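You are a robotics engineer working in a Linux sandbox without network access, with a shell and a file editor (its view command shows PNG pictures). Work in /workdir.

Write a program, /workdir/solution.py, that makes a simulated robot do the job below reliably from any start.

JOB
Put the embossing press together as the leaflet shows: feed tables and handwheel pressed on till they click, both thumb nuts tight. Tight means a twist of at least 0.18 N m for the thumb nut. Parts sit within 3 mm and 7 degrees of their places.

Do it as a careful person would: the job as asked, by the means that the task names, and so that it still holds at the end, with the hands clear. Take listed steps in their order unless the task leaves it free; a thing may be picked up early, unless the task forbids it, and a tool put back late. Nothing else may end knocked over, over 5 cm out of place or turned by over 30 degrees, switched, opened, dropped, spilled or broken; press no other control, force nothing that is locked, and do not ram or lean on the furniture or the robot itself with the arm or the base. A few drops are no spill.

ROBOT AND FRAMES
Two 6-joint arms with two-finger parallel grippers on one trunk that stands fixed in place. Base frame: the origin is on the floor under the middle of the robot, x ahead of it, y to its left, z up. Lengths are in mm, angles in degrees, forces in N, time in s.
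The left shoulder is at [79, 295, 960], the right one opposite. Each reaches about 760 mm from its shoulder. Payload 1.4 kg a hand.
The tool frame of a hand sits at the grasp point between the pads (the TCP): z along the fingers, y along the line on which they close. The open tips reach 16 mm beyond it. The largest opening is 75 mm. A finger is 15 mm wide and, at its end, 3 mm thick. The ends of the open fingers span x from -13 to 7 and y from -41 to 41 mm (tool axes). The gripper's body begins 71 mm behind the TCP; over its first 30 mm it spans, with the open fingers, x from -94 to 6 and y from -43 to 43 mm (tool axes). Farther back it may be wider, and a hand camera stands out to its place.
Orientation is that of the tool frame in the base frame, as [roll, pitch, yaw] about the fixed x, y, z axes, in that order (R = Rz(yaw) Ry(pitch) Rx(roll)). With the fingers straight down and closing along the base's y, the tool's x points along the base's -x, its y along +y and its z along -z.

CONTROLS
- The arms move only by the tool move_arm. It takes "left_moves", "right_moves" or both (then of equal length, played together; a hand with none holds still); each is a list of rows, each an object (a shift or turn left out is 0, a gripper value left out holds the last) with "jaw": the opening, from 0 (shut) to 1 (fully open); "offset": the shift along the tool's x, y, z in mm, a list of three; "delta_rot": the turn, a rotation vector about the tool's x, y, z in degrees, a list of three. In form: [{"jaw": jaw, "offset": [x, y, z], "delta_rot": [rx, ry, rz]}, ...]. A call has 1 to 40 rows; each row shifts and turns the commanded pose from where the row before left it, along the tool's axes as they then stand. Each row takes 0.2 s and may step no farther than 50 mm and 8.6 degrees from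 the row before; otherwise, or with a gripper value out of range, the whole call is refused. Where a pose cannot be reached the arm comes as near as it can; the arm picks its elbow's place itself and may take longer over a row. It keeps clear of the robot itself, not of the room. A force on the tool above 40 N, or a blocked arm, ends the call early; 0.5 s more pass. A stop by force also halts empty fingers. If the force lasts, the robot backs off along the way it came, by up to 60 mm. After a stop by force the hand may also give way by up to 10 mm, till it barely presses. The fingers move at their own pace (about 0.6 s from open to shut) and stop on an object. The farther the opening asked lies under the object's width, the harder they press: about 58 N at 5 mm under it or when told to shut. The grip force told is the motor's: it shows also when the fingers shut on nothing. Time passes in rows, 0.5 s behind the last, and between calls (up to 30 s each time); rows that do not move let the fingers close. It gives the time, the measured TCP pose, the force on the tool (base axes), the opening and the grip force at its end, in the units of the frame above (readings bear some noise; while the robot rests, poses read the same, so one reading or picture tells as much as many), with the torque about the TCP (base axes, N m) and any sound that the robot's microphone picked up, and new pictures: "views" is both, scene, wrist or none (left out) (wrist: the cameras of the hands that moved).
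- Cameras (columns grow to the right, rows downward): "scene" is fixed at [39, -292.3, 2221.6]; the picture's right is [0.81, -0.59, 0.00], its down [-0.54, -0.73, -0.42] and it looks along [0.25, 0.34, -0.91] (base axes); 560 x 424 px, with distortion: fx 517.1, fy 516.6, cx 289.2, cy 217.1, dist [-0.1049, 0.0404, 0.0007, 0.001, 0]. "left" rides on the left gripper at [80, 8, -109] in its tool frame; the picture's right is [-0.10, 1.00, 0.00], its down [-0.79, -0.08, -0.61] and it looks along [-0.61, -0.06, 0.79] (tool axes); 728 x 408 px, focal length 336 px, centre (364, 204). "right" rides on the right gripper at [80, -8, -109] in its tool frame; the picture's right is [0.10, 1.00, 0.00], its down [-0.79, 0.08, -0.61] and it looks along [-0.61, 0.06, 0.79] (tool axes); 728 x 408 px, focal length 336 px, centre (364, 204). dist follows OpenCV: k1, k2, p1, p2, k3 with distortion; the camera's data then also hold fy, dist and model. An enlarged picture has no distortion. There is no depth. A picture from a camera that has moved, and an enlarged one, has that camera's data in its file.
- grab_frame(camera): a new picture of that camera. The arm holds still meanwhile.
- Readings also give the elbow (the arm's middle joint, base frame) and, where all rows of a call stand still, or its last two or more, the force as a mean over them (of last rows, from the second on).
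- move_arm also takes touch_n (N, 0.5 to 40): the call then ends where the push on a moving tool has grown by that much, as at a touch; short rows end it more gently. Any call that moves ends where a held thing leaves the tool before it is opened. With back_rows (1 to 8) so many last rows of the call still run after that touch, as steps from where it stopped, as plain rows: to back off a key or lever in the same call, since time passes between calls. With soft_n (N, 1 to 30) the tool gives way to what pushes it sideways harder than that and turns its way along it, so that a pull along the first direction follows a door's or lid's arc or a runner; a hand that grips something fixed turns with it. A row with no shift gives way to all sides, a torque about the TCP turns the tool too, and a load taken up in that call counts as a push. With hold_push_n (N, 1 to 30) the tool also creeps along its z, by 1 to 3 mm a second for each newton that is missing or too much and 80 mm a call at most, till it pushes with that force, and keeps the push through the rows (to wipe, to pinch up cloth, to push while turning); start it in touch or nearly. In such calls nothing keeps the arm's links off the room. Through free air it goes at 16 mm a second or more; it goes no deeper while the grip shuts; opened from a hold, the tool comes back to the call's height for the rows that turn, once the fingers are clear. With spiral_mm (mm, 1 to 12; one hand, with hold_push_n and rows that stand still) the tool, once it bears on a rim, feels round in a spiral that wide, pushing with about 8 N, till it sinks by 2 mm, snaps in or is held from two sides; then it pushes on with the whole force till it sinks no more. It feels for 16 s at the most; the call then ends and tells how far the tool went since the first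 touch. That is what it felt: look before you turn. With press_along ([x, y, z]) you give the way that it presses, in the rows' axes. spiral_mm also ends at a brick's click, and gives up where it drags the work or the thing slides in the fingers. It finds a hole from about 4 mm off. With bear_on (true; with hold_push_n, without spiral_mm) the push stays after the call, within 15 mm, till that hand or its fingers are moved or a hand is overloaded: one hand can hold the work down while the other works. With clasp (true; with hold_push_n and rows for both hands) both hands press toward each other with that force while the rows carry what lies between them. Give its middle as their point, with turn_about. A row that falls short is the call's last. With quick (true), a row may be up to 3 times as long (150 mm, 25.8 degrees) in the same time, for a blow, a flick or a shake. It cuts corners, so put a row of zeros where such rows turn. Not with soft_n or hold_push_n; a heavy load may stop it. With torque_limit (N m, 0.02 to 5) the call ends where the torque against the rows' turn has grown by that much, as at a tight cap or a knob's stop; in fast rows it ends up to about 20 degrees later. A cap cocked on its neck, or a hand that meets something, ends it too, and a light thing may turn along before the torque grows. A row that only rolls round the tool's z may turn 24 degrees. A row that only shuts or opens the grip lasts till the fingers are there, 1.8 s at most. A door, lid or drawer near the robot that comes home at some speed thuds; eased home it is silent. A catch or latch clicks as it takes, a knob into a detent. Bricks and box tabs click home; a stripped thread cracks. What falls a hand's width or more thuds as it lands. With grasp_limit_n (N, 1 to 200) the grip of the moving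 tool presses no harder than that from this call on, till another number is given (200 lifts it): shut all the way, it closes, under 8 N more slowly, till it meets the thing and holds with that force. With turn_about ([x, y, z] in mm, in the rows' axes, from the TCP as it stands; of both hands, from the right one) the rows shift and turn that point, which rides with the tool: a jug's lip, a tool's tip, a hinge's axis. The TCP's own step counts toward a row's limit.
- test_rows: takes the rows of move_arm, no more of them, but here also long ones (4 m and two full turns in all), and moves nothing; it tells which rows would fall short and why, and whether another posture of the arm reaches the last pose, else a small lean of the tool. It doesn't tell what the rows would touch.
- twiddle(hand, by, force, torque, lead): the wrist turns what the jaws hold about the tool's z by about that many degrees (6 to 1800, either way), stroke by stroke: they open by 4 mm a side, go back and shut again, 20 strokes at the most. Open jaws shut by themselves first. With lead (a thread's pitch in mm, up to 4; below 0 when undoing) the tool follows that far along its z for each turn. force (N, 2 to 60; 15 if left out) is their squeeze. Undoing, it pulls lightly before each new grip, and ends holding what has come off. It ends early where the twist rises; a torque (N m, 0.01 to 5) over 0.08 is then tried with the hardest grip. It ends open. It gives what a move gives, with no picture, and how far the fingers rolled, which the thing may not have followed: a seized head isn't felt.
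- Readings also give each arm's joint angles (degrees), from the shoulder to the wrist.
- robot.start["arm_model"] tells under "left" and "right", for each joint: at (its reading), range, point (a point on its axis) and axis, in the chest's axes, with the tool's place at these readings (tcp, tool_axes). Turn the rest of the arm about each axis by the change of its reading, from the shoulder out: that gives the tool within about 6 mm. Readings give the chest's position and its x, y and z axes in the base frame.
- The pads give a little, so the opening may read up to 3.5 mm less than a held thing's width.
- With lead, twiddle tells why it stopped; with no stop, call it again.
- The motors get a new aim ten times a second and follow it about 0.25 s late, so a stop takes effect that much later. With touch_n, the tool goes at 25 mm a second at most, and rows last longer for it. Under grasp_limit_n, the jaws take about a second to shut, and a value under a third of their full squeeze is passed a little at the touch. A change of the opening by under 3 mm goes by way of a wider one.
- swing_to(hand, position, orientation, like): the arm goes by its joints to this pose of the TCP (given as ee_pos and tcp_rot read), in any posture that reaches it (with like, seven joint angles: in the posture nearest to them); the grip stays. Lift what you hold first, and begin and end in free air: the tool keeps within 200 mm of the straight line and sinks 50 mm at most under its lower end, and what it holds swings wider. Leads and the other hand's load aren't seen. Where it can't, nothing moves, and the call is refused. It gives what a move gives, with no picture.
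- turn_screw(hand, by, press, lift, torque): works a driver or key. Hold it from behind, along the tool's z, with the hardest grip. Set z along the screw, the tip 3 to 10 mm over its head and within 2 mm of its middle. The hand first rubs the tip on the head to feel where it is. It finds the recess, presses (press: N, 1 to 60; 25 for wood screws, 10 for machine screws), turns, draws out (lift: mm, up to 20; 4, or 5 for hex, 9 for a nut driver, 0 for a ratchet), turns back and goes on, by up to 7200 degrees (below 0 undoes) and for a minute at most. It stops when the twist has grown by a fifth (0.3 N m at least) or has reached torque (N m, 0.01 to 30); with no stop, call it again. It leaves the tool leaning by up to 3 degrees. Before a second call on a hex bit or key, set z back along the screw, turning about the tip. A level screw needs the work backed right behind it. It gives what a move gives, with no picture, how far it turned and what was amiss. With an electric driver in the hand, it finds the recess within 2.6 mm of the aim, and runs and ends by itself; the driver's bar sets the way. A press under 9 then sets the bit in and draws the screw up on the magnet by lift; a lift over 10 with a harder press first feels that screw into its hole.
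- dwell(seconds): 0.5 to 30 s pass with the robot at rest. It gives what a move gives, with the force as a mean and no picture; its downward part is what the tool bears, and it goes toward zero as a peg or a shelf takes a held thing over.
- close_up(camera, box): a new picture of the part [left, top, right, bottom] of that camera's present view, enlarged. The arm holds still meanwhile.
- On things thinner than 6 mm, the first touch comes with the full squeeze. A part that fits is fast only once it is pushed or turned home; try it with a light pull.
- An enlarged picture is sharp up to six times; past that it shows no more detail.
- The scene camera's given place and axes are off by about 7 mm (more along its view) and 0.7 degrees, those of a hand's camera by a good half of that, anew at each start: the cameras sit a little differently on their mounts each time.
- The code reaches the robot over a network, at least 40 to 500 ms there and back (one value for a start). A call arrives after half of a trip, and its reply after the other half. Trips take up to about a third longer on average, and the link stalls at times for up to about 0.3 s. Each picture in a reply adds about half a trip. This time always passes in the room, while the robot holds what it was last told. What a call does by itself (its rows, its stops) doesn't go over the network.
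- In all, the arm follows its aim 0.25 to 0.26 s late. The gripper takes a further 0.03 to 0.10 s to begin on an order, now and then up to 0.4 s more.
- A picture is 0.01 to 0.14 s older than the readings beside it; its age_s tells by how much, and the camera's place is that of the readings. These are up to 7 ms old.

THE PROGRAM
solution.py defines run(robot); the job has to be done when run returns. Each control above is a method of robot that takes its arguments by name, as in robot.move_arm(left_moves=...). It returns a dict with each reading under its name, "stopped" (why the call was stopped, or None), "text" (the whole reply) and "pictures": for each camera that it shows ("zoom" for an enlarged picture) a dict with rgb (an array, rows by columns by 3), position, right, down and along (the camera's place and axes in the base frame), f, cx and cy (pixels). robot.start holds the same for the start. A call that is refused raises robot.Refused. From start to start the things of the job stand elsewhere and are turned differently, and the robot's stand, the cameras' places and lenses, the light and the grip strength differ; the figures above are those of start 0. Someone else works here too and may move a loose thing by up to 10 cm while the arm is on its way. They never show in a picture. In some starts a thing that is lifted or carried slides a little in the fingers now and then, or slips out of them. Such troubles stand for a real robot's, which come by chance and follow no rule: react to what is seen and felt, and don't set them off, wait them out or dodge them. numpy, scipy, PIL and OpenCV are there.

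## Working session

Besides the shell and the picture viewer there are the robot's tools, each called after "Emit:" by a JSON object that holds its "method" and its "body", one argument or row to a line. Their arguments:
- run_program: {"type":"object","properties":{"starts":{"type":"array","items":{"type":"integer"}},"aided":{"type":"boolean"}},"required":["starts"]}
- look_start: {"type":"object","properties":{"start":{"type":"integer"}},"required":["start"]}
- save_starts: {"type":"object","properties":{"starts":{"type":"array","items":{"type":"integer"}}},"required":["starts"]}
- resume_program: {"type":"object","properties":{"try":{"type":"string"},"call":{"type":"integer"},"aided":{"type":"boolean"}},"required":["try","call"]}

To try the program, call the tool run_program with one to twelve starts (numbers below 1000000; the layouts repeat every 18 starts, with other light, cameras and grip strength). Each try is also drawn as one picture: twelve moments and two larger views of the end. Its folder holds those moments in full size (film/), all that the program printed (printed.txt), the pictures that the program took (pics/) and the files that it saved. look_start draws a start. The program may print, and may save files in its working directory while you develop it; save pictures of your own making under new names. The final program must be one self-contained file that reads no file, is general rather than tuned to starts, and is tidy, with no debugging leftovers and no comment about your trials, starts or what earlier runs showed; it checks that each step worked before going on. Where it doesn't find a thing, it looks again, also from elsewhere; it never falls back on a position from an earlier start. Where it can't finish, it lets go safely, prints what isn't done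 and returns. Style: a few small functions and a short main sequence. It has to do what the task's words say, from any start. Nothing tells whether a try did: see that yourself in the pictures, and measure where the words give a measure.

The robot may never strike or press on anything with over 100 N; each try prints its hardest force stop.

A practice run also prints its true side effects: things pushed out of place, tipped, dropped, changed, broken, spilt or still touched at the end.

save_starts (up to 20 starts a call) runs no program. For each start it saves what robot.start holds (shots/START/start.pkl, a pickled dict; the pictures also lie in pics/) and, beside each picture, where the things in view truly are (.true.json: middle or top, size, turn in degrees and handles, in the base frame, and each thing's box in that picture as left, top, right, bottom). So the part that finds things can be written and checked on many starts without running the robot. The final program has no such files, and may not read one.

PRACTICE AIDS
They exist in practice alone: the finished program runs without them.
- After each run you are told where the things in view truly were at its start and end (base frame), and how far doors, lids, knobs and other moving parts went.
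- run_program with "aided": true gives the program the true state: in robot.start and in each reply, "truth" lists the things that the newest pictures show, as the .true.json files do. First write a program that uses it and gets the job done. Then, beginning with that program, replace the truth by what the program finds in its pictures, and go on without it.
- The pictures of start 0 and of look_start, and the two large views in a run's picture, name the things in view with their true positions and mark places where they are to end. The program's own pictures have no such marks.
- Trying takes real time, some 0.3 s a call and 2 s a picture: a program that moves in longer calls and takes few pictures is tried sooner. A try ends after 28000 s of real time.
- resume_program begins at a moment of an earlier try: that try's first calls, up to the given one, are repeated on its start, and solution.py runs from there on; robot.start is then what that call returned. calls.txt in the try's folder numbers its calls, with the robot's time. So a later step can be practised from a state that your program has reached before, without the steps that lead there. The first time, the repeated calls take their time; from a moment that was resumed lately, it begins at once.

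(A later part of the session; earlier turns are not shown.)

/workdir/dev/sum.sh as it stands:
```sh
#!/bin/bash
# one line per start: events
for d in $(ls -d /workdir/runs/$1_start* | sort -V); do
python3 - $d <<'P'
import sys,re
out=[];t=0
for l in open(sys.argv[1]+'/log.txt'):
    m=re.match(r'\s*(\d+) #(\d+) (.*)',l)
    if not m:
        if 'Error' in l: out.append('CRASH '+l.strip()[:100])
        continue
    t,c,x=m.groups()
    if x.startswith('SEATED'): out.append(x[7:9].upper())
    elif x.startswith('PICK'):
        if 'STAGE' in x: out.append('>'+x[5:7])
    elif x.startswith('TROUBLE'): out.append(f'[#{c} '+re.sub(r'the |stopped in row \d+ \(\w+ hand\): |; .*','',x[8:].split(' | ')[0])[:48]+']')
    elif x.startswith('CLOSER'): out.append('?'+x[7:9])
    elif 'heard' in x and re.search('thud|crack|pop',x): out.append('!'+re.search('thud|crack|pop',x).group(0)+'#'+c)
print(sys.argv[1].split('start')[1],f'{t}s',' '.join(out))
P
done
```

```bash
cd /workdir; bash dev/sum.sh 024; for d in runs/024_start*; do echo $d; grep -i "slope" $d/log.txt | cut -c1-120 | tr '\n' ';'; echo; done; cat dev/e4.py dev/e6.py dev/dbg.py
```

```text
252 1333s ?nu ?nu [#204 table lies otherwise than it seemed] [#215 table lies otherwise than it seemed] TA !pop#347 TA >fr >fr [#376 left hand is held up] >fr >fr ST [#462 block lies otherwise than it seemed] BL BL [#545 fingers missed brass] [#564 fingers missed brass] [#580 left hand is held up] [#595 fingers missed brass] [#610 brass is not where it was] [#626 left hand is held up] [#641 fingers missed brass] [#657 left hand is held up] [#672 fingers missed brass] [#687 brass lies otherwise than it seemed] [#702 fingers missed brass] [#717 brass lies otherwise than it seemed] [#732 fingers missed brass] [#748 left hand is held up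] [#763 fingers missed brass] [#778 brass lies otherwise than it seemed]
254 1299s ?wh >fr TA TA >fr ST BL >bl [#267 block lies otherwise than it seemed] BL BR >br BR NU NU WH
256 1419s ?wh ?br ?br >fr TA TA ST BL BL BR BR NU NU WH
258 1110s ?wh >fr >fr TA TA ST BL BL BR BR NU NU WH
261 1307s ?bl ?wh >fr TA TA >fr ST BL BL BR BR NU NU WH
263 1173s ?wh >fr TA TA >fr !pop#238 ST BL BL BR BR NU NU WH
264 1354s ?nu ?wh ?ta >fr TA >ta TA ST BL BL BR BR [#434 nut lies otherwise than it seemed] NU >nu NU WH
265 1381s ?wh >fr TA [#149 table lies otherwise than it seemed] [#160 table lies otherwise than it seemed] TA >bl >fr ST BL BL BR BR NU NU WH
266 1226s ?bl >fr TA TA ST BL >bl BL BR BR NU NU WH
267 1334s ?ta ?wh >fr TA TA >fr ST BL >bl BL BR BR NU NU WH
268 1621s ?bl ?wh >fr TA TA ST BL >bl BL BR >br BR >nu NU >nu NU WH
269 1224s ?wh >fr TA TA ST [#231 block does not go in] BL BL BR BR NU NU WH
runs/024_start252
   806 #496   slope 0.05 steel [375.0, 64.0, 798.0] frame [374.0, 72.0, 814.0];   806 #497   slope 0.11 steel [375.0, 64.0, 798.0] frame [374.0, 72.0, 814.0];   857 #526   slope 7.34 steel [375.0, 64.0, 798.0] frame [374.0, 72.0, 814.0];   868 #532   slope 0.2 steel [375.0, 64.0, 798.0] frame [374.0, 72.0, 814.0];   868 #533   slope 0.17 steel [375.0, 64.0, 798.0] frame [374.0, 72.0, 814.0];
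runs/024_start254
   398 #242   slope 0.04 steel [477.0, -95.0, 798.0] frame [475.0, -88.0, 814.0];   398 #243   slope 0.18 steel [477.0, -95.0, 798.0] frame [475.0, -88.0, 814.0];   503 #299   slope 7.93 steel [476.0, -95.0, 798.0] frame [475.0, -88.0, 814.0];   513 #305   slope 0.0 steel [476.0, -95.0, 798.0] frame [475.0, -88.0, 814.0];   513 #306   slope 0.06 steel [476.0, -95.0, 798.0] frame [475.0, -88.0, 814.0];
runs/024_start256
   497 #261   slope 0.19 steel [422.0, -39.0, 798.0] frame [420.0, -32.0, 814.0];   497 #262   slope 0.24 steel [422.0, -39.0, 798.0] frame [420.0, -32.0, 814.0];   556 #293   slope 7.32 steel [422.0, -39.0, 798.0] frame [420.0, -32.0, 814.0];   573 #303   slope 0.0 steel [422.0, -39.0, 798.0] frame [420.0, -32.0, 814.0];   573 #304   slope 0.05 steel [422.0, -39.0, 798.0] frame [420.0, -32.0, 814.0];
runs/024_start258
   337 #219   slope 0.3 steel [392.0, -14.0, 798.0] frame [390.0, -7.0, 814.0];   337 #220   slope 0.31 steel [392.0, -14.0, 798.0] frame [390.0, -7.0, 814.0];   384 #249   slope 0.19 steel [392.0, -14.0, 798.0] frame [390.0, -7.0, 814.0];   384 #250   slope 0.38 steel [392.0, -14.0, 798.0] frame [390.0, -7.0, 814.0];
runs/024_start261
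   424 #233   slope 0.29 steel [453.0, -93.0, 798.0] frame [451.0, -86.0, 814.0];   424 #234   slope 0.34 steel [453.0, -93.0, 798.0] frame [451.0, -86.0, 814.0];   471 #261   slope 8.02 steel [453.0, -93.0, 798.0] frame [451.0, -86.0, 814.0];   488 #271   slope 8.27 steel [453.0, -93.0, 798.0] frame [451.0, -86.0, 814.0];   499 #277   slope 7.51 steel [453.0, -93.0, 798.0] frame [451.0, -86.0, 814.0];   510 #283   slope 0.08 steel [453.0, -93.0, 798.0] frame [451.0, -86.0, 814.0];   510 #284   slope 0.11 steel [453.0, -93.0, 798.0] frame [451.0, -86.0, 814.0];
runs/024_start263
   424 #291   slope 0.38 steel [375.0, 12.0, 798.0] frame [372.0, 19.0, 814.0];   424 #292   slope 0.32 steel [375.0, 12.0, 798.0] frame [372.0, 19.0, 814.0];   469 #321   slope 0.03 steel [375.0, 12.0, 798.0] frame [372.0, 19.0, 814.0];   469 #322   slope 0.18 steel [375.0, 12.0, 798.0] frame [372.0, 19.0, 814.0];
runs/024_start264
   455 #317   slope 7.4 steel [393.0, 12.0, 798.0] frame [391.0, 19.0, 814.0];   469 #327   slope 0.04 steel [393.0, 12.0, 798.0] frame [391.0, 19.0, 814.0];   469 #328   slope 0.07 steel [393.0, 12.0, 798.0] frame [391.0, 19.0, 814.0];   524 #365   slope 0.33 steel [393.0, 12.0, 798.0] frame [391.0, 19.0, 814.0];   524 #366   slope 0.44 steel [393.0, 12.0, 798.0] frame [391.0, 19.0, 814.0];
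runs/024_start265
   500 #297   slope 0.41 steel [377.0, -58.0, 798.0] frame [373.0, -52.0, 814.0];   500 #298   slope 0.34 steel [377.0, -58.0, 798.0] frame [373.0, -52.0, 814.0];   550 #327   slope 7.84 steel [377.0, -58.0, 798.0] frame [373.0, -52.0, 814.0];   566 #337   slope 7.42 steel [377.0, -58.0, 798.0] frame [373.0, -52.0, 814.0];   576 #343   slope 7.65 steel [377.0, -58.0, 798.0] frame [373.0, -52.0, 814.0];   585 #348   slope 0.02 steel [377.0, -58.0, 798.0] frame [373.0, -52.0, 814.0];   585 #349   slope 7.82 steel [377.0, -58.0, 798.0] frame [373.0, -52.0, 814.0];   592 #353   slope 0.19 steel [377.0, -58.0, 798.0] frame [373.0, -52.0, 814.0];
runs/024_start266
   389 #248   slope 0.24 steel [412.0, -42.0, 798.0] frame [411.0, -35.0, 814.0];   389 #249   slope 0.22 steel [412.0, -42.0, 798.0] frame [411.0, -35.0, 814.0];   481 #299   slope 7.03 steel [412.0, -42.0, 798.0] frame [411.0, -35.0, 814.0];   491 #305   slope 7.05 steel [412.0, -42.0, 798.0] frame [411.0, -35.0, 814.0];   500 #310   slope 0.05 steel [412.0, -42.0, 798.0] frame [411.0, -35.0, 814.0];   500 #311   slope 0.17 steel [412.0, -42.0, 798.0] frame [411.0, -35.0, 814.0];
runs/024_start267
   373 #234   slope 0.06 steel [452.0, -95.0, 798.0] frame [450.0, -88.0, 814.0];   373 #235   slope 0.02 steel [452.0, -95.0, 798.0] frame [450.0, -88.0, 814.0];   454 #279   slope 7.56 steel [452.0, -95.0, 798.0] frame [450.0, -88.0, 814.0];   469 #289   slope 8.07 steel [452.0, -95.0, 798.0] frame [450.0, -88.0, 814.0];   480 #295   slope 0.1 steel [452.0, -95.0, 798.0] frame [450.0, -88.0, 814.0];   480 #296   slope 0.09 steel [452.0, -95.0, 798.0] frame [450.0, -88.0, 814.0];
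runs/024_start268
   420 #251   slope 0.42 steel [473.0, 74.0, 798.0] frame [475.0, 81.0, 814.0];   420 #252   slope 0.26 steel [473.0, 74.0, 798.0] frame [475.0, 81.0, 814.0];   512 #302   slope 8.01 steel [473.0, 74.0, 798.0] frame [475.0, 81.0, 814.0];   529 #312   slope 0.02 steel [473.0, 74.0, 798.0] frame [475.0, 81.0, 814.0];   529 #313   slope 0.28 steel [473.0, 74.0, 798.0] frame [475.0, 81.0, 814.0];
runs/024_start269
   416 #276   slope 7.77 steel [399.0, -79.0, 798.0] frame [394.0, -73.0, 814.0];   427 #282   slope 7.91 steel [399.0, -79.0, 798.0] frame [394.0, -73.0, 814.0];   437 #288   slope 0.43 steel [399.0, -79.0, 798.0] frame [394.0, -73.0, 814.0];   437 #289   slope 0.4 steel [399.0, -79.0, 798.0] frame [394.0, -73.0, 814.0];   493 #324   slope 0.12 steel [399.0, -79.0, 798.0] frame [394.0, -73.0, 814.0];   493 #325   slope 0.22 steel [399.0, -79.0, 798.0] frame [394.0, -73.0, 814.0];

@wrap(Hand, "glide")
def _(old, self, goals, step=3, swing=3, push=(0, 0, 0), **k):
    r = old(self, goals, step, swing, push, **k)
    if self.held is SC[0].frame:
        log("      carry miss", six(gap(goals[-1], self.pose)), "lag", six(gap(self.aim, self.read)), "w", self.width)
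    return r
def verbose(f):
    def g(job):
        VERBOSE[0] = True
        try: f(job)
        finally: VERBOSE[0] = False
    return g
STEPS[5].insert, STEPS[5].finish = verbose(start_nut), verbose(drive_nut)
@wrap(G, "run")
def _(old, robot):
    import builtins
    G["print"] = lambda *a, **k: None if a[0].startswith("Trouble:") else builtins.print(*a, **k)
    try: old(robot)
    except Exception: log(traceback.format_exc()); print("crash")

@wrap(G, "retighten")
def _(old, job):
    log("RETIGHTEN"); VERBOSE[0] = True
    try: return old(job)
    finally: VERBOSE[0] = False; log("RETIGHTENED")
@wrap(G, "press_table")
def _(old, job): log("press table", job.hand.side, job.grasp.tilt, job.grasp.width); old(job)
if START % 2: SETTLING[:2] = SETTLING[1::-1]
@wrap(Fitting, "slope")
def _(old, self, T):
    r = old(self, T)
    if self.part.kind == "block": log("  slope", r, "steel", TRUTH.get("steel", [{}])[0].get("centre"), "frame", TRUTH.get("frame", [{}])[0].get("centre"))
    return r


import pickle, time, os, traceback
np.set_printoptions(precision=1, suppress=True, linewidth=190)
LOG = open("log.txt", "w")
START = int(os.getcwd().split("start")[-1]) if "start" in os.getcwd() else 0
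NOW, TRUTH, COUNT, CALLS, SC = [0.0], {}, [0], [0], []
NAMES = {'press frame': 'frame', 'steel roller': 'steel', 'brass roller': 'brass', 'bearing block': 'block', 'bridge bar': 'bridge', 'feed table': 'table', 'thumb nut': 'nut', 'handwheel': 'wheel', 'grey kit board': 'board'}
def log(*a): print(f"{NOW[0]:6.0f} #{CALLS[0]}", *[round(float(x), 2) if isinstance(x, (float, np.floating)) else x for x in a], file=LOG, flush=True)
def six(g): return np.r_[g[:3], np.degrees(g[3:])]
def ypr(T): return np.r_[T[:3, 3], np.degrees(np.arctan2(T[1, 0], T[0, 0])), np.degrees(np.arccos(np.clip(T[2, 2], -1, 1)))]
def true(kind, T):
    c = apply(T, SHAPES[kind].corners); c = (c.min(0) + c.max(0)) / 2
    L = TRUTH.get(kind)
    if not L: return ""
    t = min(L, key=lambda t: np.linalg.norm(c - t["centre"]))
    return f"true{t['centre']} y{t['yaw']} t{t['tilt']} err{c - t['centre']}"
def rel(kind, T, F):
    """measured minus true, of a part relative to the frame, in the frame's axes"""
    if not TRUTH.get(kind) or not TRUTH.get("frame"): return ""
    mid = lambda k, T: (apply(T, SHAPES[k].corners).min(0) + apply(T, SHAPES[k].corners).max(0)) / 2
    c, f = mid(kind, T), mid("frame", F); tf = TRUTH["frame"][0]
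    t = min(TRUTH[kind], key=lambda t: np.linalg.norm(c - f - np.array(t["centre"]) + tf["centre"]))
    yaw = np.degrees(np.arctan2(F[1, 0], F[0, 0])); yaw += (tf["yaw"] - yaw + 90) % 180 - 90
    return f"relerr{(c - f) @ F[:3, :3] - (np.array(t['centre']) - tf['centre']) @ turn('z', yaw)[:3, :3]}"
def draw(view, items, tag, **extra):
    im = view.rgb[:, :, ::-1].copy()
    for i, (shape, T) in enumerate(items):
        for u in view.edges(shape, T, [x for j, x in enumerate(items) if j != i])[1]:
            cv2.circle(im, (int(round(u[0] * 8)), int(round(u[1] * 8))), 4, [(0, 0, 255), (0, 255, 0), (0, 255, 255)][i % 3], -1, cv2.LINE_AA, 3)
    COUNT[0] += 1
    name = f"o{COUNT[0]:03d}_{tag}"
    cv2.imwrite(name + ".jpg", im[::-1, ::-1], [1, 90])
    sc = SC[0]
    pickle.dump(dict(png=cv2.imencode(".png", view.rgb)[1], f=view.f, cx=view.centre[0] + .5, cy=view.centre[1] + .5, eye=view.eye, tool=view.screens[0][1], width=view.width,
                     items=[T for _, T in items], board=sc.board.T, frame=sc.frame.T, loose=[(p.kind, p.T, p.grip) for p in sc.loose], seated=[(p.kind, p.seat) for p in sc.seated],
                     truth=dict(TRUTH), **extra), open(name + ".pkl", "wb"))
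    return name
class Proxy:
    def __init__(self, robot): self.r, self.start, self.Refused = robot, robot.start, robot.Refused; self.take(robot.start)
    def take(self, reply):
        NOW[0] = reply.get("t", NOW[0]); new = {}
        for t in reply.get("truth") or []:
            if t["name"] in NAMES: new.setdefault(NAMES[t["name"]], []).append(t)
        TRUTH.update(new)
        for line in reply["text"].splitlines():
            if line.startswith("heard") or "out of reach" in line: log("   !!", line[:150])
        if reply.get("stopped"): log("   !! stopped", reply["stopped"])
        return reply
    def __getattr__(self, name):
        def call(**k):
            CALLS[0] += 1
            try: return self.take(getattr(self.r, name)(**k))
            except self.Refused as e: log("   !! refused", name, e); raise
        return call
def wrap(owner, name):
    def deco(f):
        old = owner[name] if isinstance(owner, dict) else getattr(owner, name)
        new = lambda *a, **k: f(old, *a, **k)
        owner.__setitem__(name, new) if isinstance(owner, dict) else setattr(owner, name, new)
    return deco
G = globals(); LAST = [None]
def kind_of(shape): return next((k for k, s in SHAPES.items() if s is shape), "frame")
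@wrap(Scene, "__init__")
def _(old, self, robot): SC.append(self); old(self, Proxy(robot))
@wrap(Hand, "look")
def _(old, self, points=None, *a):
    v = LAST[0] = old(self, points, *a); v.width = self.width
    if points is None: log("look", self.side, draw(v, SC[0].things(), "wide"), self.q)
    return v
@wrap(G, "spot_board")
def _(old, view):
    f = old(view); log("board", f.score, f.count, ypr(f.T), true("board", f.T)); return f
@wrap(G, "recognise")
def _(old, view, name, shape, place, board, known):
    t = time.process_time(); f = old(view, name, shape, place, board, known)
    log("recognise", name, place, "->", f.score, f.count, ypr(f.T), true(name, f.T), draw(view, [(shape, f.T)], "r_" + name, place=place, score=f.score), f"{time.process_time() - t:.1f}s"); return f
@wrap(G, "belief")
def _(old, *a):
    r = old(*a)
    if r > 0.25: log("   plausible", r)
    return r
@wrap(Scene, "look_closer")
def _(old, self, kind, place): log("CLOSER", kind, place); old(self, kind, place)
@wrap(G, "locate")
def _(old, view, shape, T, reach, screens=(), *a):
    t = time.process_time(); f = old(view, shape, T, reach, screens, *a); k = kind_of(shape)
    log("locate", k, reach, f.score, f.count, "moved", six(gap(f.T, T)), true(k, f.T), draw(view, [(shape, f.T), *(screens if k == "frame" else [])], "l_" + k, start=T, reach=reach), f"{time.process_time() - t:.1f}s"); return f
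@wrap(G, "lettering")
def _(old, *a):
    r = old(*a); log("   lettering", r); return r
@wrap(Scene, "learn")
def _(old, self, hand, *a):
    old(self, hand, *a); log("   learn", hand.side, hand.bias, "board", ypr(self.board.T), "frame", self.frame.T is not None and ypr(self.frame.T))
@wrap(Scene, "search")
def _(old, self, *a):
    old(self, *a)
    for p in self.loose: log("   have", p.kind, ypr(p.T))
    log("   frame", ypr(self.frame.T), "rests", [T[:2, 3] for _, T in self.rests], "missing", [k for k in KIT if self.missing(k)])
def show(m): return f"{m.part.kind} {m.hand.side} cost {m.cost:.1f} w{m.grasp.width} tilt{m.grasp.tilt} skew{m.grasp.skew} from {ypr(m.start)} to {ypr(m.goal)} {'SEAT' if m.seat is not None else 'STAGE'}"
@wrap(G, "pick")
def _(old, scene, move):
    log("PICK", show(move)); r = old(scene, move); h = move.hand
    log("   held width", h.width, "grip", six(gap(h.held.grip, inv(move.grasp.T))), "q", h.q); return r
@wrap(G, "plan_slide")
def _(old, scene, ignored=()):
    t = time.process_time(); r = old(scene, ignored); log("plan_slide", len(ignored), ypr(scene.frame.T), r[0], r[1] and show(r[1]), f"{time.process_time() - t:.1f}s"); return r
@wrap(G, "persist")
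def _(old, scene, action, tries):
    return old(scene, lambda: watched(action), tries)
def watched(action):
    try: return action()
    except Exception as trouble:
        log("TROUBLE", trouble, "|", " < ".join(f.name for f in traceback.extract_tb(trouble.__traceback__)[::-1] if f.name not in ("<lambda>", "_")))
        if not isinstance(trouble, Trouble): log("Error", traceback.format_exc())
        raise
@wrap(G, "recover")
def _(old, scene): watched(lambda: old(scene))
@wrap(G, "withdraw")
def _(old, scene): old(scene); log("END", [h.parked for h in scene.hands])
@wrap(Fitting, "gauge")
def _(old, self, *a):
    g = self.part.grip
    try: old(self, *a)
    finally:
        T = self.hand.pose @ self.part.grip; F = self.scene.frame.T
        log("  gauge", self.part.kind, "grip moved", six(gap(self.part.grip, g)), "in seat axes", six(gap(inv(F) @ T, self.seat)), rel(self.part.kind, T, F), "w", self.hand.width)
@wrap(Fitting, "height")
def _(old, self, *a):
    r = old(self, *a); log("    height", r); return r
FITS = [None]
@wrap(G, "best")
def _(old, fits): FITS[0] = old(fits); return FITS[0]
@wrap(Fitting, "sight")
def _(old, self, *a):
    r = old(self, *a); F = self.scene.frame.T; f = FITS[0]
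    log("  sight", self.part.kind, f.score, f.count, "in seat axes", six(gap(inv(F) @ f.T, self.seat)), rel(self.part.kind, f.T, F), draw(LAST[0], [(self.part.shape, f.T)], "s_" + self.part.kind)); return r
@wrap(Scene, "seat")
def _(old, self, part, seat): old(self, part, seat); log("SEATED", part.kind)
@wrap(Hand, "land")
def _(old, self, T, *a, **k):
    try: old(self, T, *a, **k)
    finally: log("    land", self.side, six(gap(T, self.pose)))
@wrap(Hand, "follow")
def _(old, self, aims=(), opening=None, rest=0, **k):
    r = old(self, aims, opening, rest, **k)
    if VERBOSE[0]: log("      f", len(aims), opening, "tq", np.round(self.torque, 2).tolist(), "z", self.pose[2, 3], "roll", self.q[5], "lag", six(gap(self.aim, self.read)), "w", self.width)
    return r
VERBOSE = [False]
```

```bash
cd /workdir; cat dev/u7.py; cat dev/ld.py; cat dev/smoke.py; cat dev/dry.py
```

```text
# replay surveys: residuals of each sighting, plain against robust loss
from ld import *
import sys,re,lib,scipy.optimize as so
class H:
    def __init__(s,side): s.side=side; s.shoulder=np.array([60,300*(1 if side=='left' else -1),960.]); s.bias=np.zeros(6)
    pose=property(lambda s: tool_pose(s.q+s.bias,s.shoulder))
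RES=[None]
def scene():
    S=Scene.__new__(Scene); S.hands=[H('left'),H('right')]; S.board,S.frame=Part('board',None),Part('frame',None); S.sightings=[]; return S
def solver(**extra):
    def f(*a,**k):
        k.update(extra); r=so.least_squares(*a,**k); RES[0]=r; return r
    lib.least_squares=f
for r in sys.argv[1:]:
  for d in sorted(glob.glob(f'/workdir/runs/{r}_start*')):
    L=open(d+'/log.txt').read().splitlines(); S=scene(); solver(); seq=[]
    for i,l in enumerate(L[:60]):
        if ' learn ' in l:
            h=S.hands[l.split()[3]=='right']
            if ' board ' in L[i-1]: D=load(d+'/'+L[i-2].split()[4]+'.pkl'); F=spot_board(D['view']); m='board'
            else: D=load(d+'/'+re.search(r'o\d+_l_frame',L[i-2])[0]+'.pkl'); F=fit(D['view'],SHAPES['frame'],D['items'][0],ranges=(1.2,)); m='frame'
            h.q=joints(D['tool'],h.shoulder)-h.bias; seq.append((h.side,h.q,m,inv(D['tool'])@F.T,F.weight,D['truth'])); S.learn(h,getattr(S,m),F)
    out=[]
    for extra in ({},dict(loss='cauchy',f_scale=2.5,max_nfev=30)):
        S=scene(); solver(**extra)
        for side,q,m,seen,w,tr in seq:
            h=S.hands[side=='right']; h.q=q; S.learn(h,getattr(S,m),Fit(h.pose@seen,1,w))
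        e=np.linalg.norm(RES[0].fun[:6*len(seq)].reshape(-1,6),axis=1); c=apply(S.frame.T,SHAPES['frame'].middle)-tr['frame'][0]['centre']
        out.append(f"{np.round(e,1)} err {c[0]:5.1f} {c[1]:5.1f} tilt {np.degrees(np.arccos(S.frame.T[2,2])):.1f}")
    print(d[-3:],' | '.join(out),flush=True)
from lib import *
import pickle, glob
np.set_printoptions(precision=2, suppress=True, linewidth=200)
def load(f):
    d = pickle.load(open(f, 'rb'))
    rgb = cv2.imdecode(d['png'], 1)
    d['view'] = View(dict(rgb=rgb, f=d['f'], cx=d['cx'], cy=d['cy']), d['eye'], [(gripper_shape(round(d['width'])), d['tool'])])
    d['known'] = ([(SHAPES['frame'], d['frame'])] if d['frame'] is not None else []) + [(SHAPES[k], T) for k, T, g in d['loose'] if g is None] + [(SHAPES[k], d['frame'] @ s) for k, s in d['seated']]
    return d
"""offline smoke test: a fake robot that replays the start pictures"""
import pickle,runpy,os,sys
os.makedirs('/tmp/smoke_start0',exist_ok=True); os.chdir('/tmp/smoke_start0')
class Done(BaseException): pass
class R:
    class Refused(Exception): pass
    start=pickle.load(open('/workdir/shots/0/start.pkl','rb')); n=0
    def __getattr__(s,name):
        def f(**k):
            s.n+=1
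            if s.n>14: raise Done
            r=dict(s.start); r['stopped']=None; r['pictures']=dict(r['pictures'],zoom=r['pictures'][k.get('camera','left')]); return r
        return f
try: runpy.run_path('/workdir/solution.py')['run'](R())
except Done: print('smoke ok')
"""offline: whole control flow on an ideal robot with stubbed vision and random troubles"""
import sys,traceback,numpy as np,lib
from lib import *
from t2 import layout
from t1 import load
s,chance=int(sys.argv[1]),float(sys.argv[2]); rng=np.random.default_rng(int(sys.argv[3]) if sys.argv[3:] else 0)
r,_=load(s); H,B,F,P=layout(s,np.random.default_rng(s)); SC=[]; want=[0]; ALL=list(P)
class Robot:
    class Refused(Exception): pass
    start=r.start; T={h.side:h.read for h in H}; w={'left':75,'right':75}; n=0; tq=0; slow=0
    def reply(s,text='',stopped=None):
        s.n+=1; d=dict(text=text,stopped=stopped)
        for k,T in s.T.items(): d.update({k+'_ee_pos':T[:3,3],k+'_tcp_rot':Rotation.from_matrix(T[:3,:3]).as_euler('xyz',True),k+'_torque':[0,0,s.tq],k+'_grip_width':s.w[k],k+'_grasp_force':20*(s.w[k]==want[0])})
        return d
    def move_arm(s,**k):
        side='left' if 'left_moves' in k else 'right'; rows=k[side+'_moves']; assert 1<=len(rows)<=40; text=''; st=[f.name for f in traceback.extract_stack()]
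        for row in rows:
            assert np.linalg.norm(row['offset'])<=50 and np.linalg.norm(row['delta_rot'])<=8.6
            s.T[side]=s.T[side]@pose(row['offset'],spin(np.radians(row['delta_rot']))[:3,:3])
            if 'jaw' in row: s.w[side]=row['jaw']*75 or want[0]
        h=[h for h in SC[0].hands if h.side==side][0]
        if 'press' in st: text='heard: a snap'
        if h.held and h.held.kind!='frame' and rng.random()<chance: s.w[side]=0; print('  (slip)',st[-4:-1])
        s.slow=s.slow+1 if 'tighten' in st else 0; s.tq=0.05*s.slow
        return s.reply(text,'force' if rng.random()<chance/2 else None)
    def swing_to(s,hand,position,orientation): s.T[hand]=pose(position,Rotation.from_euler('xyz',orientation,True).as_matrix()); return s.reply()
    def dwell(s,seconds): return s.reply()
class V:
    pass
Hand.look=lambda self,*a:V(); Hand.give=lambda *a:np.zeros(6); lib.FRICTION=FRICTION*0
lib.locate=lambda v,shape,T,*a:Fit(T,.8*(rng.random()>chance),None,999); lib.merit=lambda *a:1; lib.recognise=lambda *a:Fit(np.eye(4))
lib.fit=lambda v,shape,T,*a,**k:Fit(moved(T,-UP*.5*(shape is SHAPES['nut'] and not k.get('expected') is not None and SC[0].job is not None and SC[0].job.level>.4)),.8,None,999)
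def survey(self): self.board.T,self.frame.T,self.loose=B,F,list(P); self.rests=[(SHAPES['rest'],B@shift(75,-195))]; return True
def search(self,near=None):
    for p in ALL:
        if p not in self.loose+self.seated: p.T=HOME[p]; self.loose.append(p)
HOME={p:p.T for p in P}; Scene.survey,Scene.search=survey,search; Scene.find_press=lambda *a:True
oi=Scene.__init__; Scene.__init__=lambda self,r:(SC.append(self),oi(self,r))[1]
op=lib.pick
def pick(scene,m): want[0]=m.grasp.width; print(m.part.kind[:3]+'>'*(m.seat is None),end=' ',flush=True); return op(scene,m)
lib.pick=pick
oh=Fitting.holds; Fitting.holds=lambda self:(oh(self),self.part.kind=='nut' and rng.random()<.7)[1]
def watch(f):
    def g(*a):
        try: return f(*a)
        except Trouble: raise
        except Exception: traceback.print_exc(); raise
    return g
for n in ('install','recover','position_frame','free_hand'): setattr(lib,n,watch(getattr(lib,n)))
R=Robot(); lib.run(R); print(R.n,[h.parked for h in SC[0].hands])
```

```bash
cd /workdir; grep -n -B45 -A25 "pop" runs/024_start263/log.txt | cut -c1-210 | head -110
```

```text
161-   241 #175   gauge table grip moved [-0.  -0.3 -0.4 -0.1 -0.4 -0.1] in seat axes [-1.9  1.5 16.4 -0.3  0.3 -0.2] relerr[-0.3 -1.2 -2.1] w 57.2
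162-   245 #177     land left [-0.5 -0.3  0.2  0.2  0.1 -0. ]
163-   245 #178 locate frame 5 0.68 872 moved [-0.5 -0.5  0.1 -0.   0.  -0.1] true[376.0, 14.0, 814.0] y-74.0 t0 err[-1.  -3.1  4.9] o081_l_frame 0.2s
164-   245 #178   gauge table grip moved [-0.1 -0.   0.  -0.  -0.1  0. ] in seat axes [-0.4  1.1  6.7 -0.1 -0.2  0. ] relerr[ 0.2 -1.3 -2.8] w 57.2
165-   246 #179     land left [-0.3  0.  -1.   0.2  0.2 -0. ]
166-   246 #180 locate frame 5 0.66 901 moved [-0.1  0.1 -0.1  0.  -0.1  0. ] true[376.0, 14.0, 814.0] y-74.0 t0 err[-1.  -3.   4.8] o082_l_frame 0.2s
167-   246 #180   gauge table grip moved [ 0.   0.1  0.  -0.1  0.2 -0.1] in seat axes [ 0.3  0.4  8.1  0.2 -0.4  0.1] relerr[ 0.2 -0.9 -2.3] w 57.2
168-   248 #181     height -0.74
169-   248 #181     height -0.74
170-   253 #184 press table left 10 58
171-   258 #187     land left [-0.5  0.4 -0.7 -0.1  0.2  0.1]
172-   261 #189    !! heard: snap
173-   262 #190 SEATED table
174-   262 #190 plan_slide 0 [375.1  11.  770.8 -73.    0.8] 0.34 frame right cost 0.1 w11.9 tilt0 skew0 from [375.1  11.  770.8 -73.    0.8] to [372.   25.8 765.9 -59.3   0. ] STAGE 0.7s
175-   262 #190 plan_slide 4 [375.1  11.  770.8 -73.    0.8] -1.5 None 0.4s
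176-   262 #190 PICK frame right cost 0.1 w11.9 tilt0 skew0 from [375.1  11.  770.8 -73.    0.8] to [372.   25.8 765.9 -59.3   0. ] STAGE
177-   278 #196     land right [-0.7  0.8  1.1  0.2 -0.   0.1]
178-   278 #197 locate frame 18 0.68 1624 moved [ 5.   3.9 -4.5  0.   0.4 -0.3] true[376.0, 14.0, 814.0] y-74.0 t0 err[4.  0.9 0.5] o083_l_frame 0.5s
179-   281 #198     land right [ 0.4 -0.5  0.7 -0.1 -0.1  0.1]
180-   283 #199    held width 12.0 grip [-1.1  0.  -2.2  0.   0.   0. ] q [36.3 49.9 67.6 62.7 -1.3 18.2]
181-   285 #200       carry miss [ 2.7  6.6 -2.9  1.1 -0.3  0.8] lag [-15.8  22.   45.4   7.7   3.4   1.1] w 12.5
182-   286 #201       carry miss [-0.1  8.4 -6.2  1.2 -0.3  0.8] lag [-6.  25.7 47.5  8.  -0.8  0.9] w 12.1
183-   287 #202       carry miss [ 0.5  0.8 -7.   0.2 -0.3 -0. ] lag [-9.8 16.6 33.4  6.   1.4  0.1] w 12.1
184-   296 #209 locate frame 25 0.69 1337 moved [ 4.6  0.8 -3.8  1.5 -0.7  0.4] true[372.0, 19.0, 814.0] y-61.0 t0 err[1.8 3.4 1. ] o084_l_frame 0.3s
185-   296 #209 plan_slide 0 [373.8  22.4 766.8 -59.6   0.2] -1.44 None 0.3s
186-   296 #209 plan_slide 4 [373.8  22.4 766.8 -59.6   0.2] -1.44 None 0.3s
187-   296 #209 PICK steel left cost 1.8 w28 tilt-10 skew0 from [448.5 247.5 780.  -88.3   1.9] to [373.7  22.3 797.  -59.6   0.2] SEAT
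188-   312 #215     land left [-0.2 -0.2  0.7 -0.1  0.  -0.2]
189-   312 #216 locate steel 18 0.56 320 moved [-0.6 -5.8 -3.7 -1.3  0.9 -0.9] true[451.0, 232.0, 780.0] y180.0 t90 err[-3.2  1.7 -3.7] o085_l_steel 0.2s
190-   314 #217     land left [ 1.6  0.5  1.1  0.2 -0.2  0.1]
191-   316 #218    held width 27.3 grip [ 0.6  0.  -1.6  0.   0.   0. ] q [-11.1  39.2  96.2  44.2   9.1  77.3]
192-   322 #223 locate frame 18 0.68 570 moved [-0.2 -5.2  1.  -0.  -0.6 -0. ] true[372.0, 19.0, 814.0] y-60.0 t0 err[ 1.5 -1.8  1.8] o086_l_frame 0.3s
193-   327 #227     land left [ 0.2 -0.2  1.9 -0.1 -0.2 -0.1]
194-   327 #228 locate frame 18 0.68 560 moved [-0.6 -0.9  0.6 -0.   0.   0. ] true[372.0, 19.0, 814.0] y-60.0 t0 err[ 0.9 -2.7  2.4] o087_l_frame 0.3s
195-   327 #228   gauge steel grip moved [-1.9 -0.3 -0.9  0.   1.6  0. ] in seat axes [ 1.   0.5 65.7 -0.1  1.8  0. ] relerr[-1.6 -0.8 -1.1] w 27.3
196-   330 #230     land left [ 0.4 -0.2  0.9  0.1 -0.3  0. ]
197-   330 #231 locate frame 5 0.68 491 moved [ 0.4 -0.7  0.1 -0.1  0.1  0.2] true[372.0, 19.0, 814.0] y-60.0 t0 err[ 1.3 -3.5  2.5] o088_l_frame 0.2s
198-   330 #231   gauge steel grip moved [ 0.  -0.   0.   0.   0.1  0. ] in seat axes [ 1.6 -0.5 59.5 -0.1 -5.8 -0.2] relerr[-1.3 -0.3 -2.4] w 27.3
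199-   334 #233     land left [ 0.2 -0.2 -0.5 -0.1 -0.2 -0. ]
200-   334 #234 locate frame 5 0.66 474 moved [-0.3 -0.3 -0.1 -0.1 -0.1 -0.1] true[372.0, 19.0, 814.0] y-60.0 t0 err[ 1.  -3.7  2.4] o089_l_frame 0.2s
201-   334 #234   gauge steel grip moved [ 0.1  0.  -0.1 -0.   0.  -0. ] in seat axes [ 2.5  0.5 61.2 -0.1 -5.7  0.2] relerr[-1.6 -1.  -2.7] w 27.3
202-   339 #237 locate frame 5 0.67 594 moved [-0.3  0.   0.3  0.1 -0.1 -0.1] true[372.0, 19.0, 814.0] y-60.0 t0 err[ 0.7 -3.7  2.6] o090_l_frame 0.2s
203-   339 #237   gauge steel grip moved [ 0.2  0.  -0.3 -0.   0.1  0. ] in seat axes [-1.4  0.  21.9 -0.3  0.1  0.3] relerr[-1.7 -1.3 -1.9] w 27.3
204-   339 #237     height 21.95
205-   339 #237     height 21.95
206:   340 #238    !! heard: pop, pop
207-   342 #240 locate frame 5 0.6 1040 moved [ 1.   1.8  1.4 -0.3  0.2  0.2] true[372.0, 19.0, 814.0] y-60.0 t0 err[ 1.7 -1.9  4.1] o091_l_frame 0.2s
208-   342 #240   sight steel 0.76 179 in seat axes [-0.8 -0.4 -0.5  0.1  0.1  0.1] relerr[-1.6 -0.2 -2.5] o092_s_steel
209-   342 #240 SEATED steel
210-   352 #245     land left [ 0.1  0.5  0.2  0.  -0.3  0. ]
211-   352 #246 locate frame 18 0.56 941 moved [-1.1  0.7 -3.6  0.8 -0.1 -0.6] true[372.0, 19.0, 814.0] y-60.0 t0 err[ 0.5 -1.3  0.1] o093_l_frame 0.4s
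212-   352 #246   sight table 0.82 132 in seat axes [-0.4 -0.3  1.  -0.3 -0.1 -0.1] relerr[-0.6 -0.5 -2.2] o094_s_table
213-   352 #246 press table left 0 58
214-   356 #248     land left [-0.7 -0.4  1.   0.1  0.1  0.1]
215-   358 #250    !! heard: snap
216-   371 #256     land left [-0.4 -0.2  0.6 -0.3  0.1  0.1]
217-   371 #257 locate frame 18 0.69 1024 moved [-1.1 -1.5  2.8 -0.5 -0.   0. ] true[372.0, 19.0, 814.0] y-60.0 t0 err[-0.5 -2.7  3.2] o095_l_frame 0.4s
218-   371 #257   sight table 0.95 134 in seat axes [-0.4  0.   1.7  0.1  0.1 -0. ] relerr[-0.1 -0.8 -1.8] o096_s_table
219-   371 #257 press table left 0 40
220-   376 #260     land left [ 0.4 -0.4  0.6  0.   0.   0. ]
221-   378 #262    !! heard: snap
222-   380 #263 PICK block right cost 3.2 w21 tilt0 skew0 from [ 346.  -176.2  774.3 -117.4    0.4] to [396.1 -27.1 814.  -60.    0.7] SEAT
223-   396 #270     land right [ 0.4  0.1  0.6  0.1 -0.1 -0. ]
224-   396 #271 locate block 18 0.74 268 moved [-0.5 -2.  -1.6 -0.  -0.3 -0.5] true[343.0, -177.0, 775.0] y61.0 t0 err[ 2.6 -1.2 -2.3] o097_l_block 0.3s
225-   396 #271 recognise block [ 345.6 -178.2  772.7] -> 0.73 261 [ 344.9 -178.1  774.    61.2    1.1] true[343.0, -177.0, 775.0] y61.0 t0 err[ 1.9 -1.1 -1. ] o098_r_block 0.8s
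226-   399 #272     land right [ 0.3  0.5  0.9  0.  -0.   0.1]
227-   400 #273    held width 20.3 grip [-0.5  0.  -1.8  0.   0.   0. ] q [ 16.8  29.2 115.7  35.4  -1.4  43.3]
228-   408 #278 locate frame 18 0.66 1551 moved [ 1.9  5.  -3.2  0.1  0.4  0.4] true[372.0, 19.0, 814.0] y-61.0 t0 err[1.4 2.3 0. ] o099_l_frame 0.4s
229-   412 #281     land right [-0.3  0.4  0.7 -0.1 -0.2 -0.1]
230-   412 #282 locate frame 18 0.66 1436 moved [ 2.1 -0.8  0.7  0.  -0.3 -0.5] true[372.0, 19.0, 814.0] y-61.0 t0 err[3.4 1.4 0.7] o100_l_frame 0.4s
231-   412 #282   gauge block grip moved [-0.2 -0.1  0.4 -0.3  0.4 -1. ] in seat axes [-1.1 -0.4 53.2 -0.8  0.5  1.6] relerr[ 0.2 -0.1 -2.2] w 20.3
```

```bash
cd /workdir; grep -n -B25 -A14 "pop" runs/024_start252/log.txt | cut -c1-210 | head -60; echo; grep -n -B60 -A5 "does not go in" runs/024_start269/log.txt | grep -v "locate\|land" | cut -c1-180
```

```text
324-   505 #321   gauge table grip moved [-0.2 -0.1  0.3 -0.1 -0.   0. ] in seat axes [-0.7  0.7  4.4  0.1  0.  -0.3] relerr[ 3.9  1.6 -1.6] w 38.9
325-   507 #322     height 2.64
326-   507 #322     height 2.64
327-   510 #324     land left [-0.2 -0.  -1.5  0.2  0.2  0. ]
328-   510 #325 locate frame 5 0.68 651 moved [-0.1  0.5  0.5 -0.1 -0.2  0. ] true[480.0, 100.0, 814.0] y-90.0 t0 err[-26.9  16.2   1. ] o176_l_frame 0.2s
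329-   510 #325   gauge table grip moved [ 0.2  0.  -0.3  0.2 -0.   0.1] in seat axes [ 0.2 -0.8  8.5 -0.1 -0.1 -0.2] relerr[ 3.7  1.9 -1.6] w 38.9
330-   512 #326     height 2.86
331-   512 #326     height 2.86
332-   519 #330     land left [-1.1  0.9 -1.5  0.1  0.2 -0.1]
333-   519 #331 locate frame 5 0.69 672 moved [-0.   0.2 -0.9  0.1  0.1  0. ] true[480.0, 100.0, 814.0] y-90.0 t0 err[-26.9  16.4   0. ] o177_l_frame 0.2s
334-   519 #331   gauge table grip moved [ 0.1 -0.  -0.1  0.1  0.   0. ] in seat axes [-1.5  1.   9.5  0.2 -0.2  0. ] relerr[ 4.   1.8 -1.5] w 38.9
335-   525 #334     land left [ 0.2  1.2 -0.3  0.4 -0.1 -0.1]
336-   525 #335 locate frame 5 0.68 671 moved [-0.2 -0.2 -0.1 -0.  -0.  -0. ] true[480.0, 100.0, 814.0] y-90.0 t0 err[-27.1  16.2  -0. ] o178_l_frame 0.2s
337-   525 #335   gauge table grip moved [-0.   0.  -0.  -0.1 -0.  -0.1] in seat axes [-1.3 -0.   7.5 -0.1 -0.4  0.2] relerr[ 3.3  1.8 -1.6] w 38.9
338-   531 #338     land left [-0.9 -0.3  0.7 -0.2  0.2 -0.1]
339-   531 #339 locate frame 5 0.69 665 moved [ 0.1 -0.3 -0.2  0.   0.  -0. ] true[480.0, 100.0, 814.0] y-90.0 t0 err[-27.   15.9  -0.2] o179_l_frame 0.2s
340-   531 #339   gauge table grip moved [-0.1 -0.   0.2 -0.1  0.1 -0. ] in seat axes [-2.8  0.8  6.3  0.3  0.3  0.3] relerr[ 3.7  1.6 -1.7] w 38.9
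341-   534 #340     height 2.77
342-   534 #340     height 2.77
343-   538 #343     land left [ 0.4  0.   0.8 -0.1  0.2  0. ]
344-   538 #344 locate frame 5 0.68 632 moved [ 0.3  0.2  0.7  0.  -0.2 -0. ] true[480.0, 100.0, 814.0] y-90.0 t0 err[-26.7  16.1   0.5] o180_l_frame 0.2s
345-   538 #344   gauge table grip moved [-0. -0.  0. -0. -0. -0.] in seat axes [ 2.7 -0.5  5.6 -0.   0.   0. ] relerr[ 3.3  1.2 -1.5] w 38.9
346-   541 #345    !! heard: snap
347-   541 #345     height -1.36
348-   541 #345     height -1.36
349:   544 #347    !! heard: pop
350-   546 #348 press table left -20 40
351-   550 #350     land left [-1.3  0.1 -1.3 -0.   0.3  0.3]
352-   553 #352    !! heard: snap
353-   554 #353 SEATED table
354-   554 #353 plan_slide 0 [453.  116.5 767.8 -88.8   4.4] 3.6 frame left cost 0.3 w11.9 tilt0 skew0 from [453.  116.5 767.8 -88.8   4.4] to [339.4  86.6 764.7 -76.5   0. ] STAGE 0.9s
355-   554 #353 plan_slide 4 [453.  116.5 767.8 -88.8   4.4] 1.0 frame left cost 0.3 w11.9 tilt0 skew0 from [453.  116.5 767.8 -88.8   4.4] to [338.3  44.6 764.7 -76.5   0. ] STAGE 0.5s
356-   554 #353 PICK frame left cost 0.3 w11.9 tilt0 skew0 from [453.  116.5 767.8 -88.8   4.4] to [339.4  86.6 764.7 -76.5   0. ] STAGE
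357-   565 #357     land left [ 1.5  0.7  7.  -0.3 -0.5 -0.1]
358-   565 #358 locate frame 18 0.73 1274 moved [-2.2  4.2  3.6  0.9  0.4 -0.7] true[480.0, 100.0, 814.0] y-90.0 t0 err[-28.9  20.2   3.8] o181_l_frame 0.5s
359-   570 #360     land left [-0.3  0.2 -1.6  0.   0.1  0.4]
360-   571 #361    held width 12.1 grip [0.4 0.  1.5 0.  0.  0. ] q [-19.1  52.   62.1  63.   -2.1 -22.3]
361-   575 #362       carry miss [-19.5   0.5  -2.3  -0.3   4.4   0.1] lag [ -1.3 -34.9  44.3 -11.7  -0.8  -1.2] w 12.5
362-   577 #363       carry miss [-18.3   2.2  -8.    0.3   3.6  -0.1] lag [  9.  -33.7  37.2 -10.4  -3.5  -1. ] w 12.5
363-   578 #364       carry miss [ -0.7  -0.3 -10.2  -0.    0.1  -0.1] lag [ 31.2 -39.8  32.6 -11.2  -7.3  -0.6] w 12.5

149-   247 #168   sight steel 0.79 205 in seat axes [-1.1 -0.1  0.1 -0.  -0.1  0. ] relerr[-2.3  0.6 -2. ] o061_s_steel
150-   247 #168 SEATED steel
151-   247 #168 PICK block left cost 3.7 w21 tilt-10 skew0 from [ 484.    53.1  774.1 -102.3    1.1] to [357.  -36.3 812.2 135.7   0.5] SEAT
154-   255 #174 recognise block [485.7  46.6 773.3] -> 0.75 266 [485.6  46.7 773.5  77.5   0.7] true[488.0, 43.0, 775.0] y-104.0 t0 err[-2.4  3.7 -1.5] o063_r_block 0.8s
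156-   262 #177    held width 20.5 grip [-1.3  0.  -2.   0.   0.   0. ] q [-30.8  60.2  57.2  51.2  -2.6 -21.4]
160-   276 #186   gauge block grip moved [-0.3  0.1  0.9  0.   3.6 -0.1] in seat axes [-0.1  0.1 52.3  3.6 -0.2  0. ] relerr[-0.8 -0.1 -3. ] w 20.5
163-   281 #190   gauge block grip moved [ 0.1  0.1 -0.1 -0.3 -0.2 -0. ] in seat axes [ 0.2  0.4 45.  -0.2 -0.4  0.2] relerr[-0.4  0.3 -2.3] w 20.5
164-   283 #191     height 31.54
165-   285 #192     height 19.0
166-   285 #192     height 19.0
169-   289 #195   gauge block grip moved [-0.   0.   0.  -0.5 -0.3 -0.3] in seat axes [ 0.3  1.4 45.4 -0.2 -0.4  0.5] relerr[-0.2 -0.1 -2.9] w 20.5
170-   291 #196     height 30.57
171-   293 #197     height 15.49
172-   293 #197     height 15.49
175-   297 #200   gauge block grip moved [-0.   0.1 -0.  -0.   0.4 -0.1] in seat axes [ 0.6 -1.1 45.1  0.3 -0.2 -0.1] relerr[-0.   0.1 -3.2] w 20.5
176-   299 #201     height 31.4
177-   301 #202     height 13.92
178-   301 #202     height 13.92
181-   305 #205   gauge block grip moved [-0.2 -0.1  0.3 -0.4  0.  -0.3] in seat axes [ 1.2 -0.2 45.4  0.  -0.4  0.4] relerr[-0.8 -0.4 -2.9] w 20.5
182-   307 #206     height 29.7
183-   308 #207     height 18.1
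184-   308 #207     height 18.1
187-   312 #210   gauge block grip moved [-0.   0.1 -0.  -0.1 -0.9 -0.1] in seat axes [-1.2 -1.1 42.9 -1.2  0.1  0.2] relerr[-0.5  0.2 -2.3] w 20.5
188-   314 #211     height 37.17
189-   316 #212     height 16.16
190-   316 #212     height 16.16
193-   323 #217   gauge block grip moved [ 0.1  0.  -0.1 -0.2  0.9 -0.1] in seat axes [ 0.7  3.  45.   0.8 -0.3  0.1] relerr[-0.3 -0.7 -3.4] w 20.5
194-   325 #218     height 40.37
195-   325 #218     height 40.37
198-   329 #222   gauge block grip moved [ 0.2  0.  -0.1  0.  -0.2  0.2] in seat axes [ 0.  -2.4 45.1 -0.1  0.2 -0.2] relerr[-0.5  0.2 -3.3] w 20.5
199-   331 #223     height 33.26
200-   333 #224     height 17.44
201-   333 #224     height 17.44
204-   338 #228   gauge block grip moved [-0.3 -0.   0.3 -0.2 -0.3 -0.4] in seat axes [ 0.4 -0.4 43.  -0.3 -0.   0.5] relerr[-0.  -0.6 -3.4] w 20.5
205-   340 #229     height 30.44
206-   341 #230     height 16.71
207-   341 #230     height 16.71
208:   344 #231 TROUBLE the block does not go in | peck < insert_loosely < install < watched
209-   346 #233     height 48.6
212-   369 #248    have brass [459.3 149.2 779.5  91.5   1.6]
213-   369 #248    have block [ 303.8  106.8  774.  -134.5    0. ]
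```

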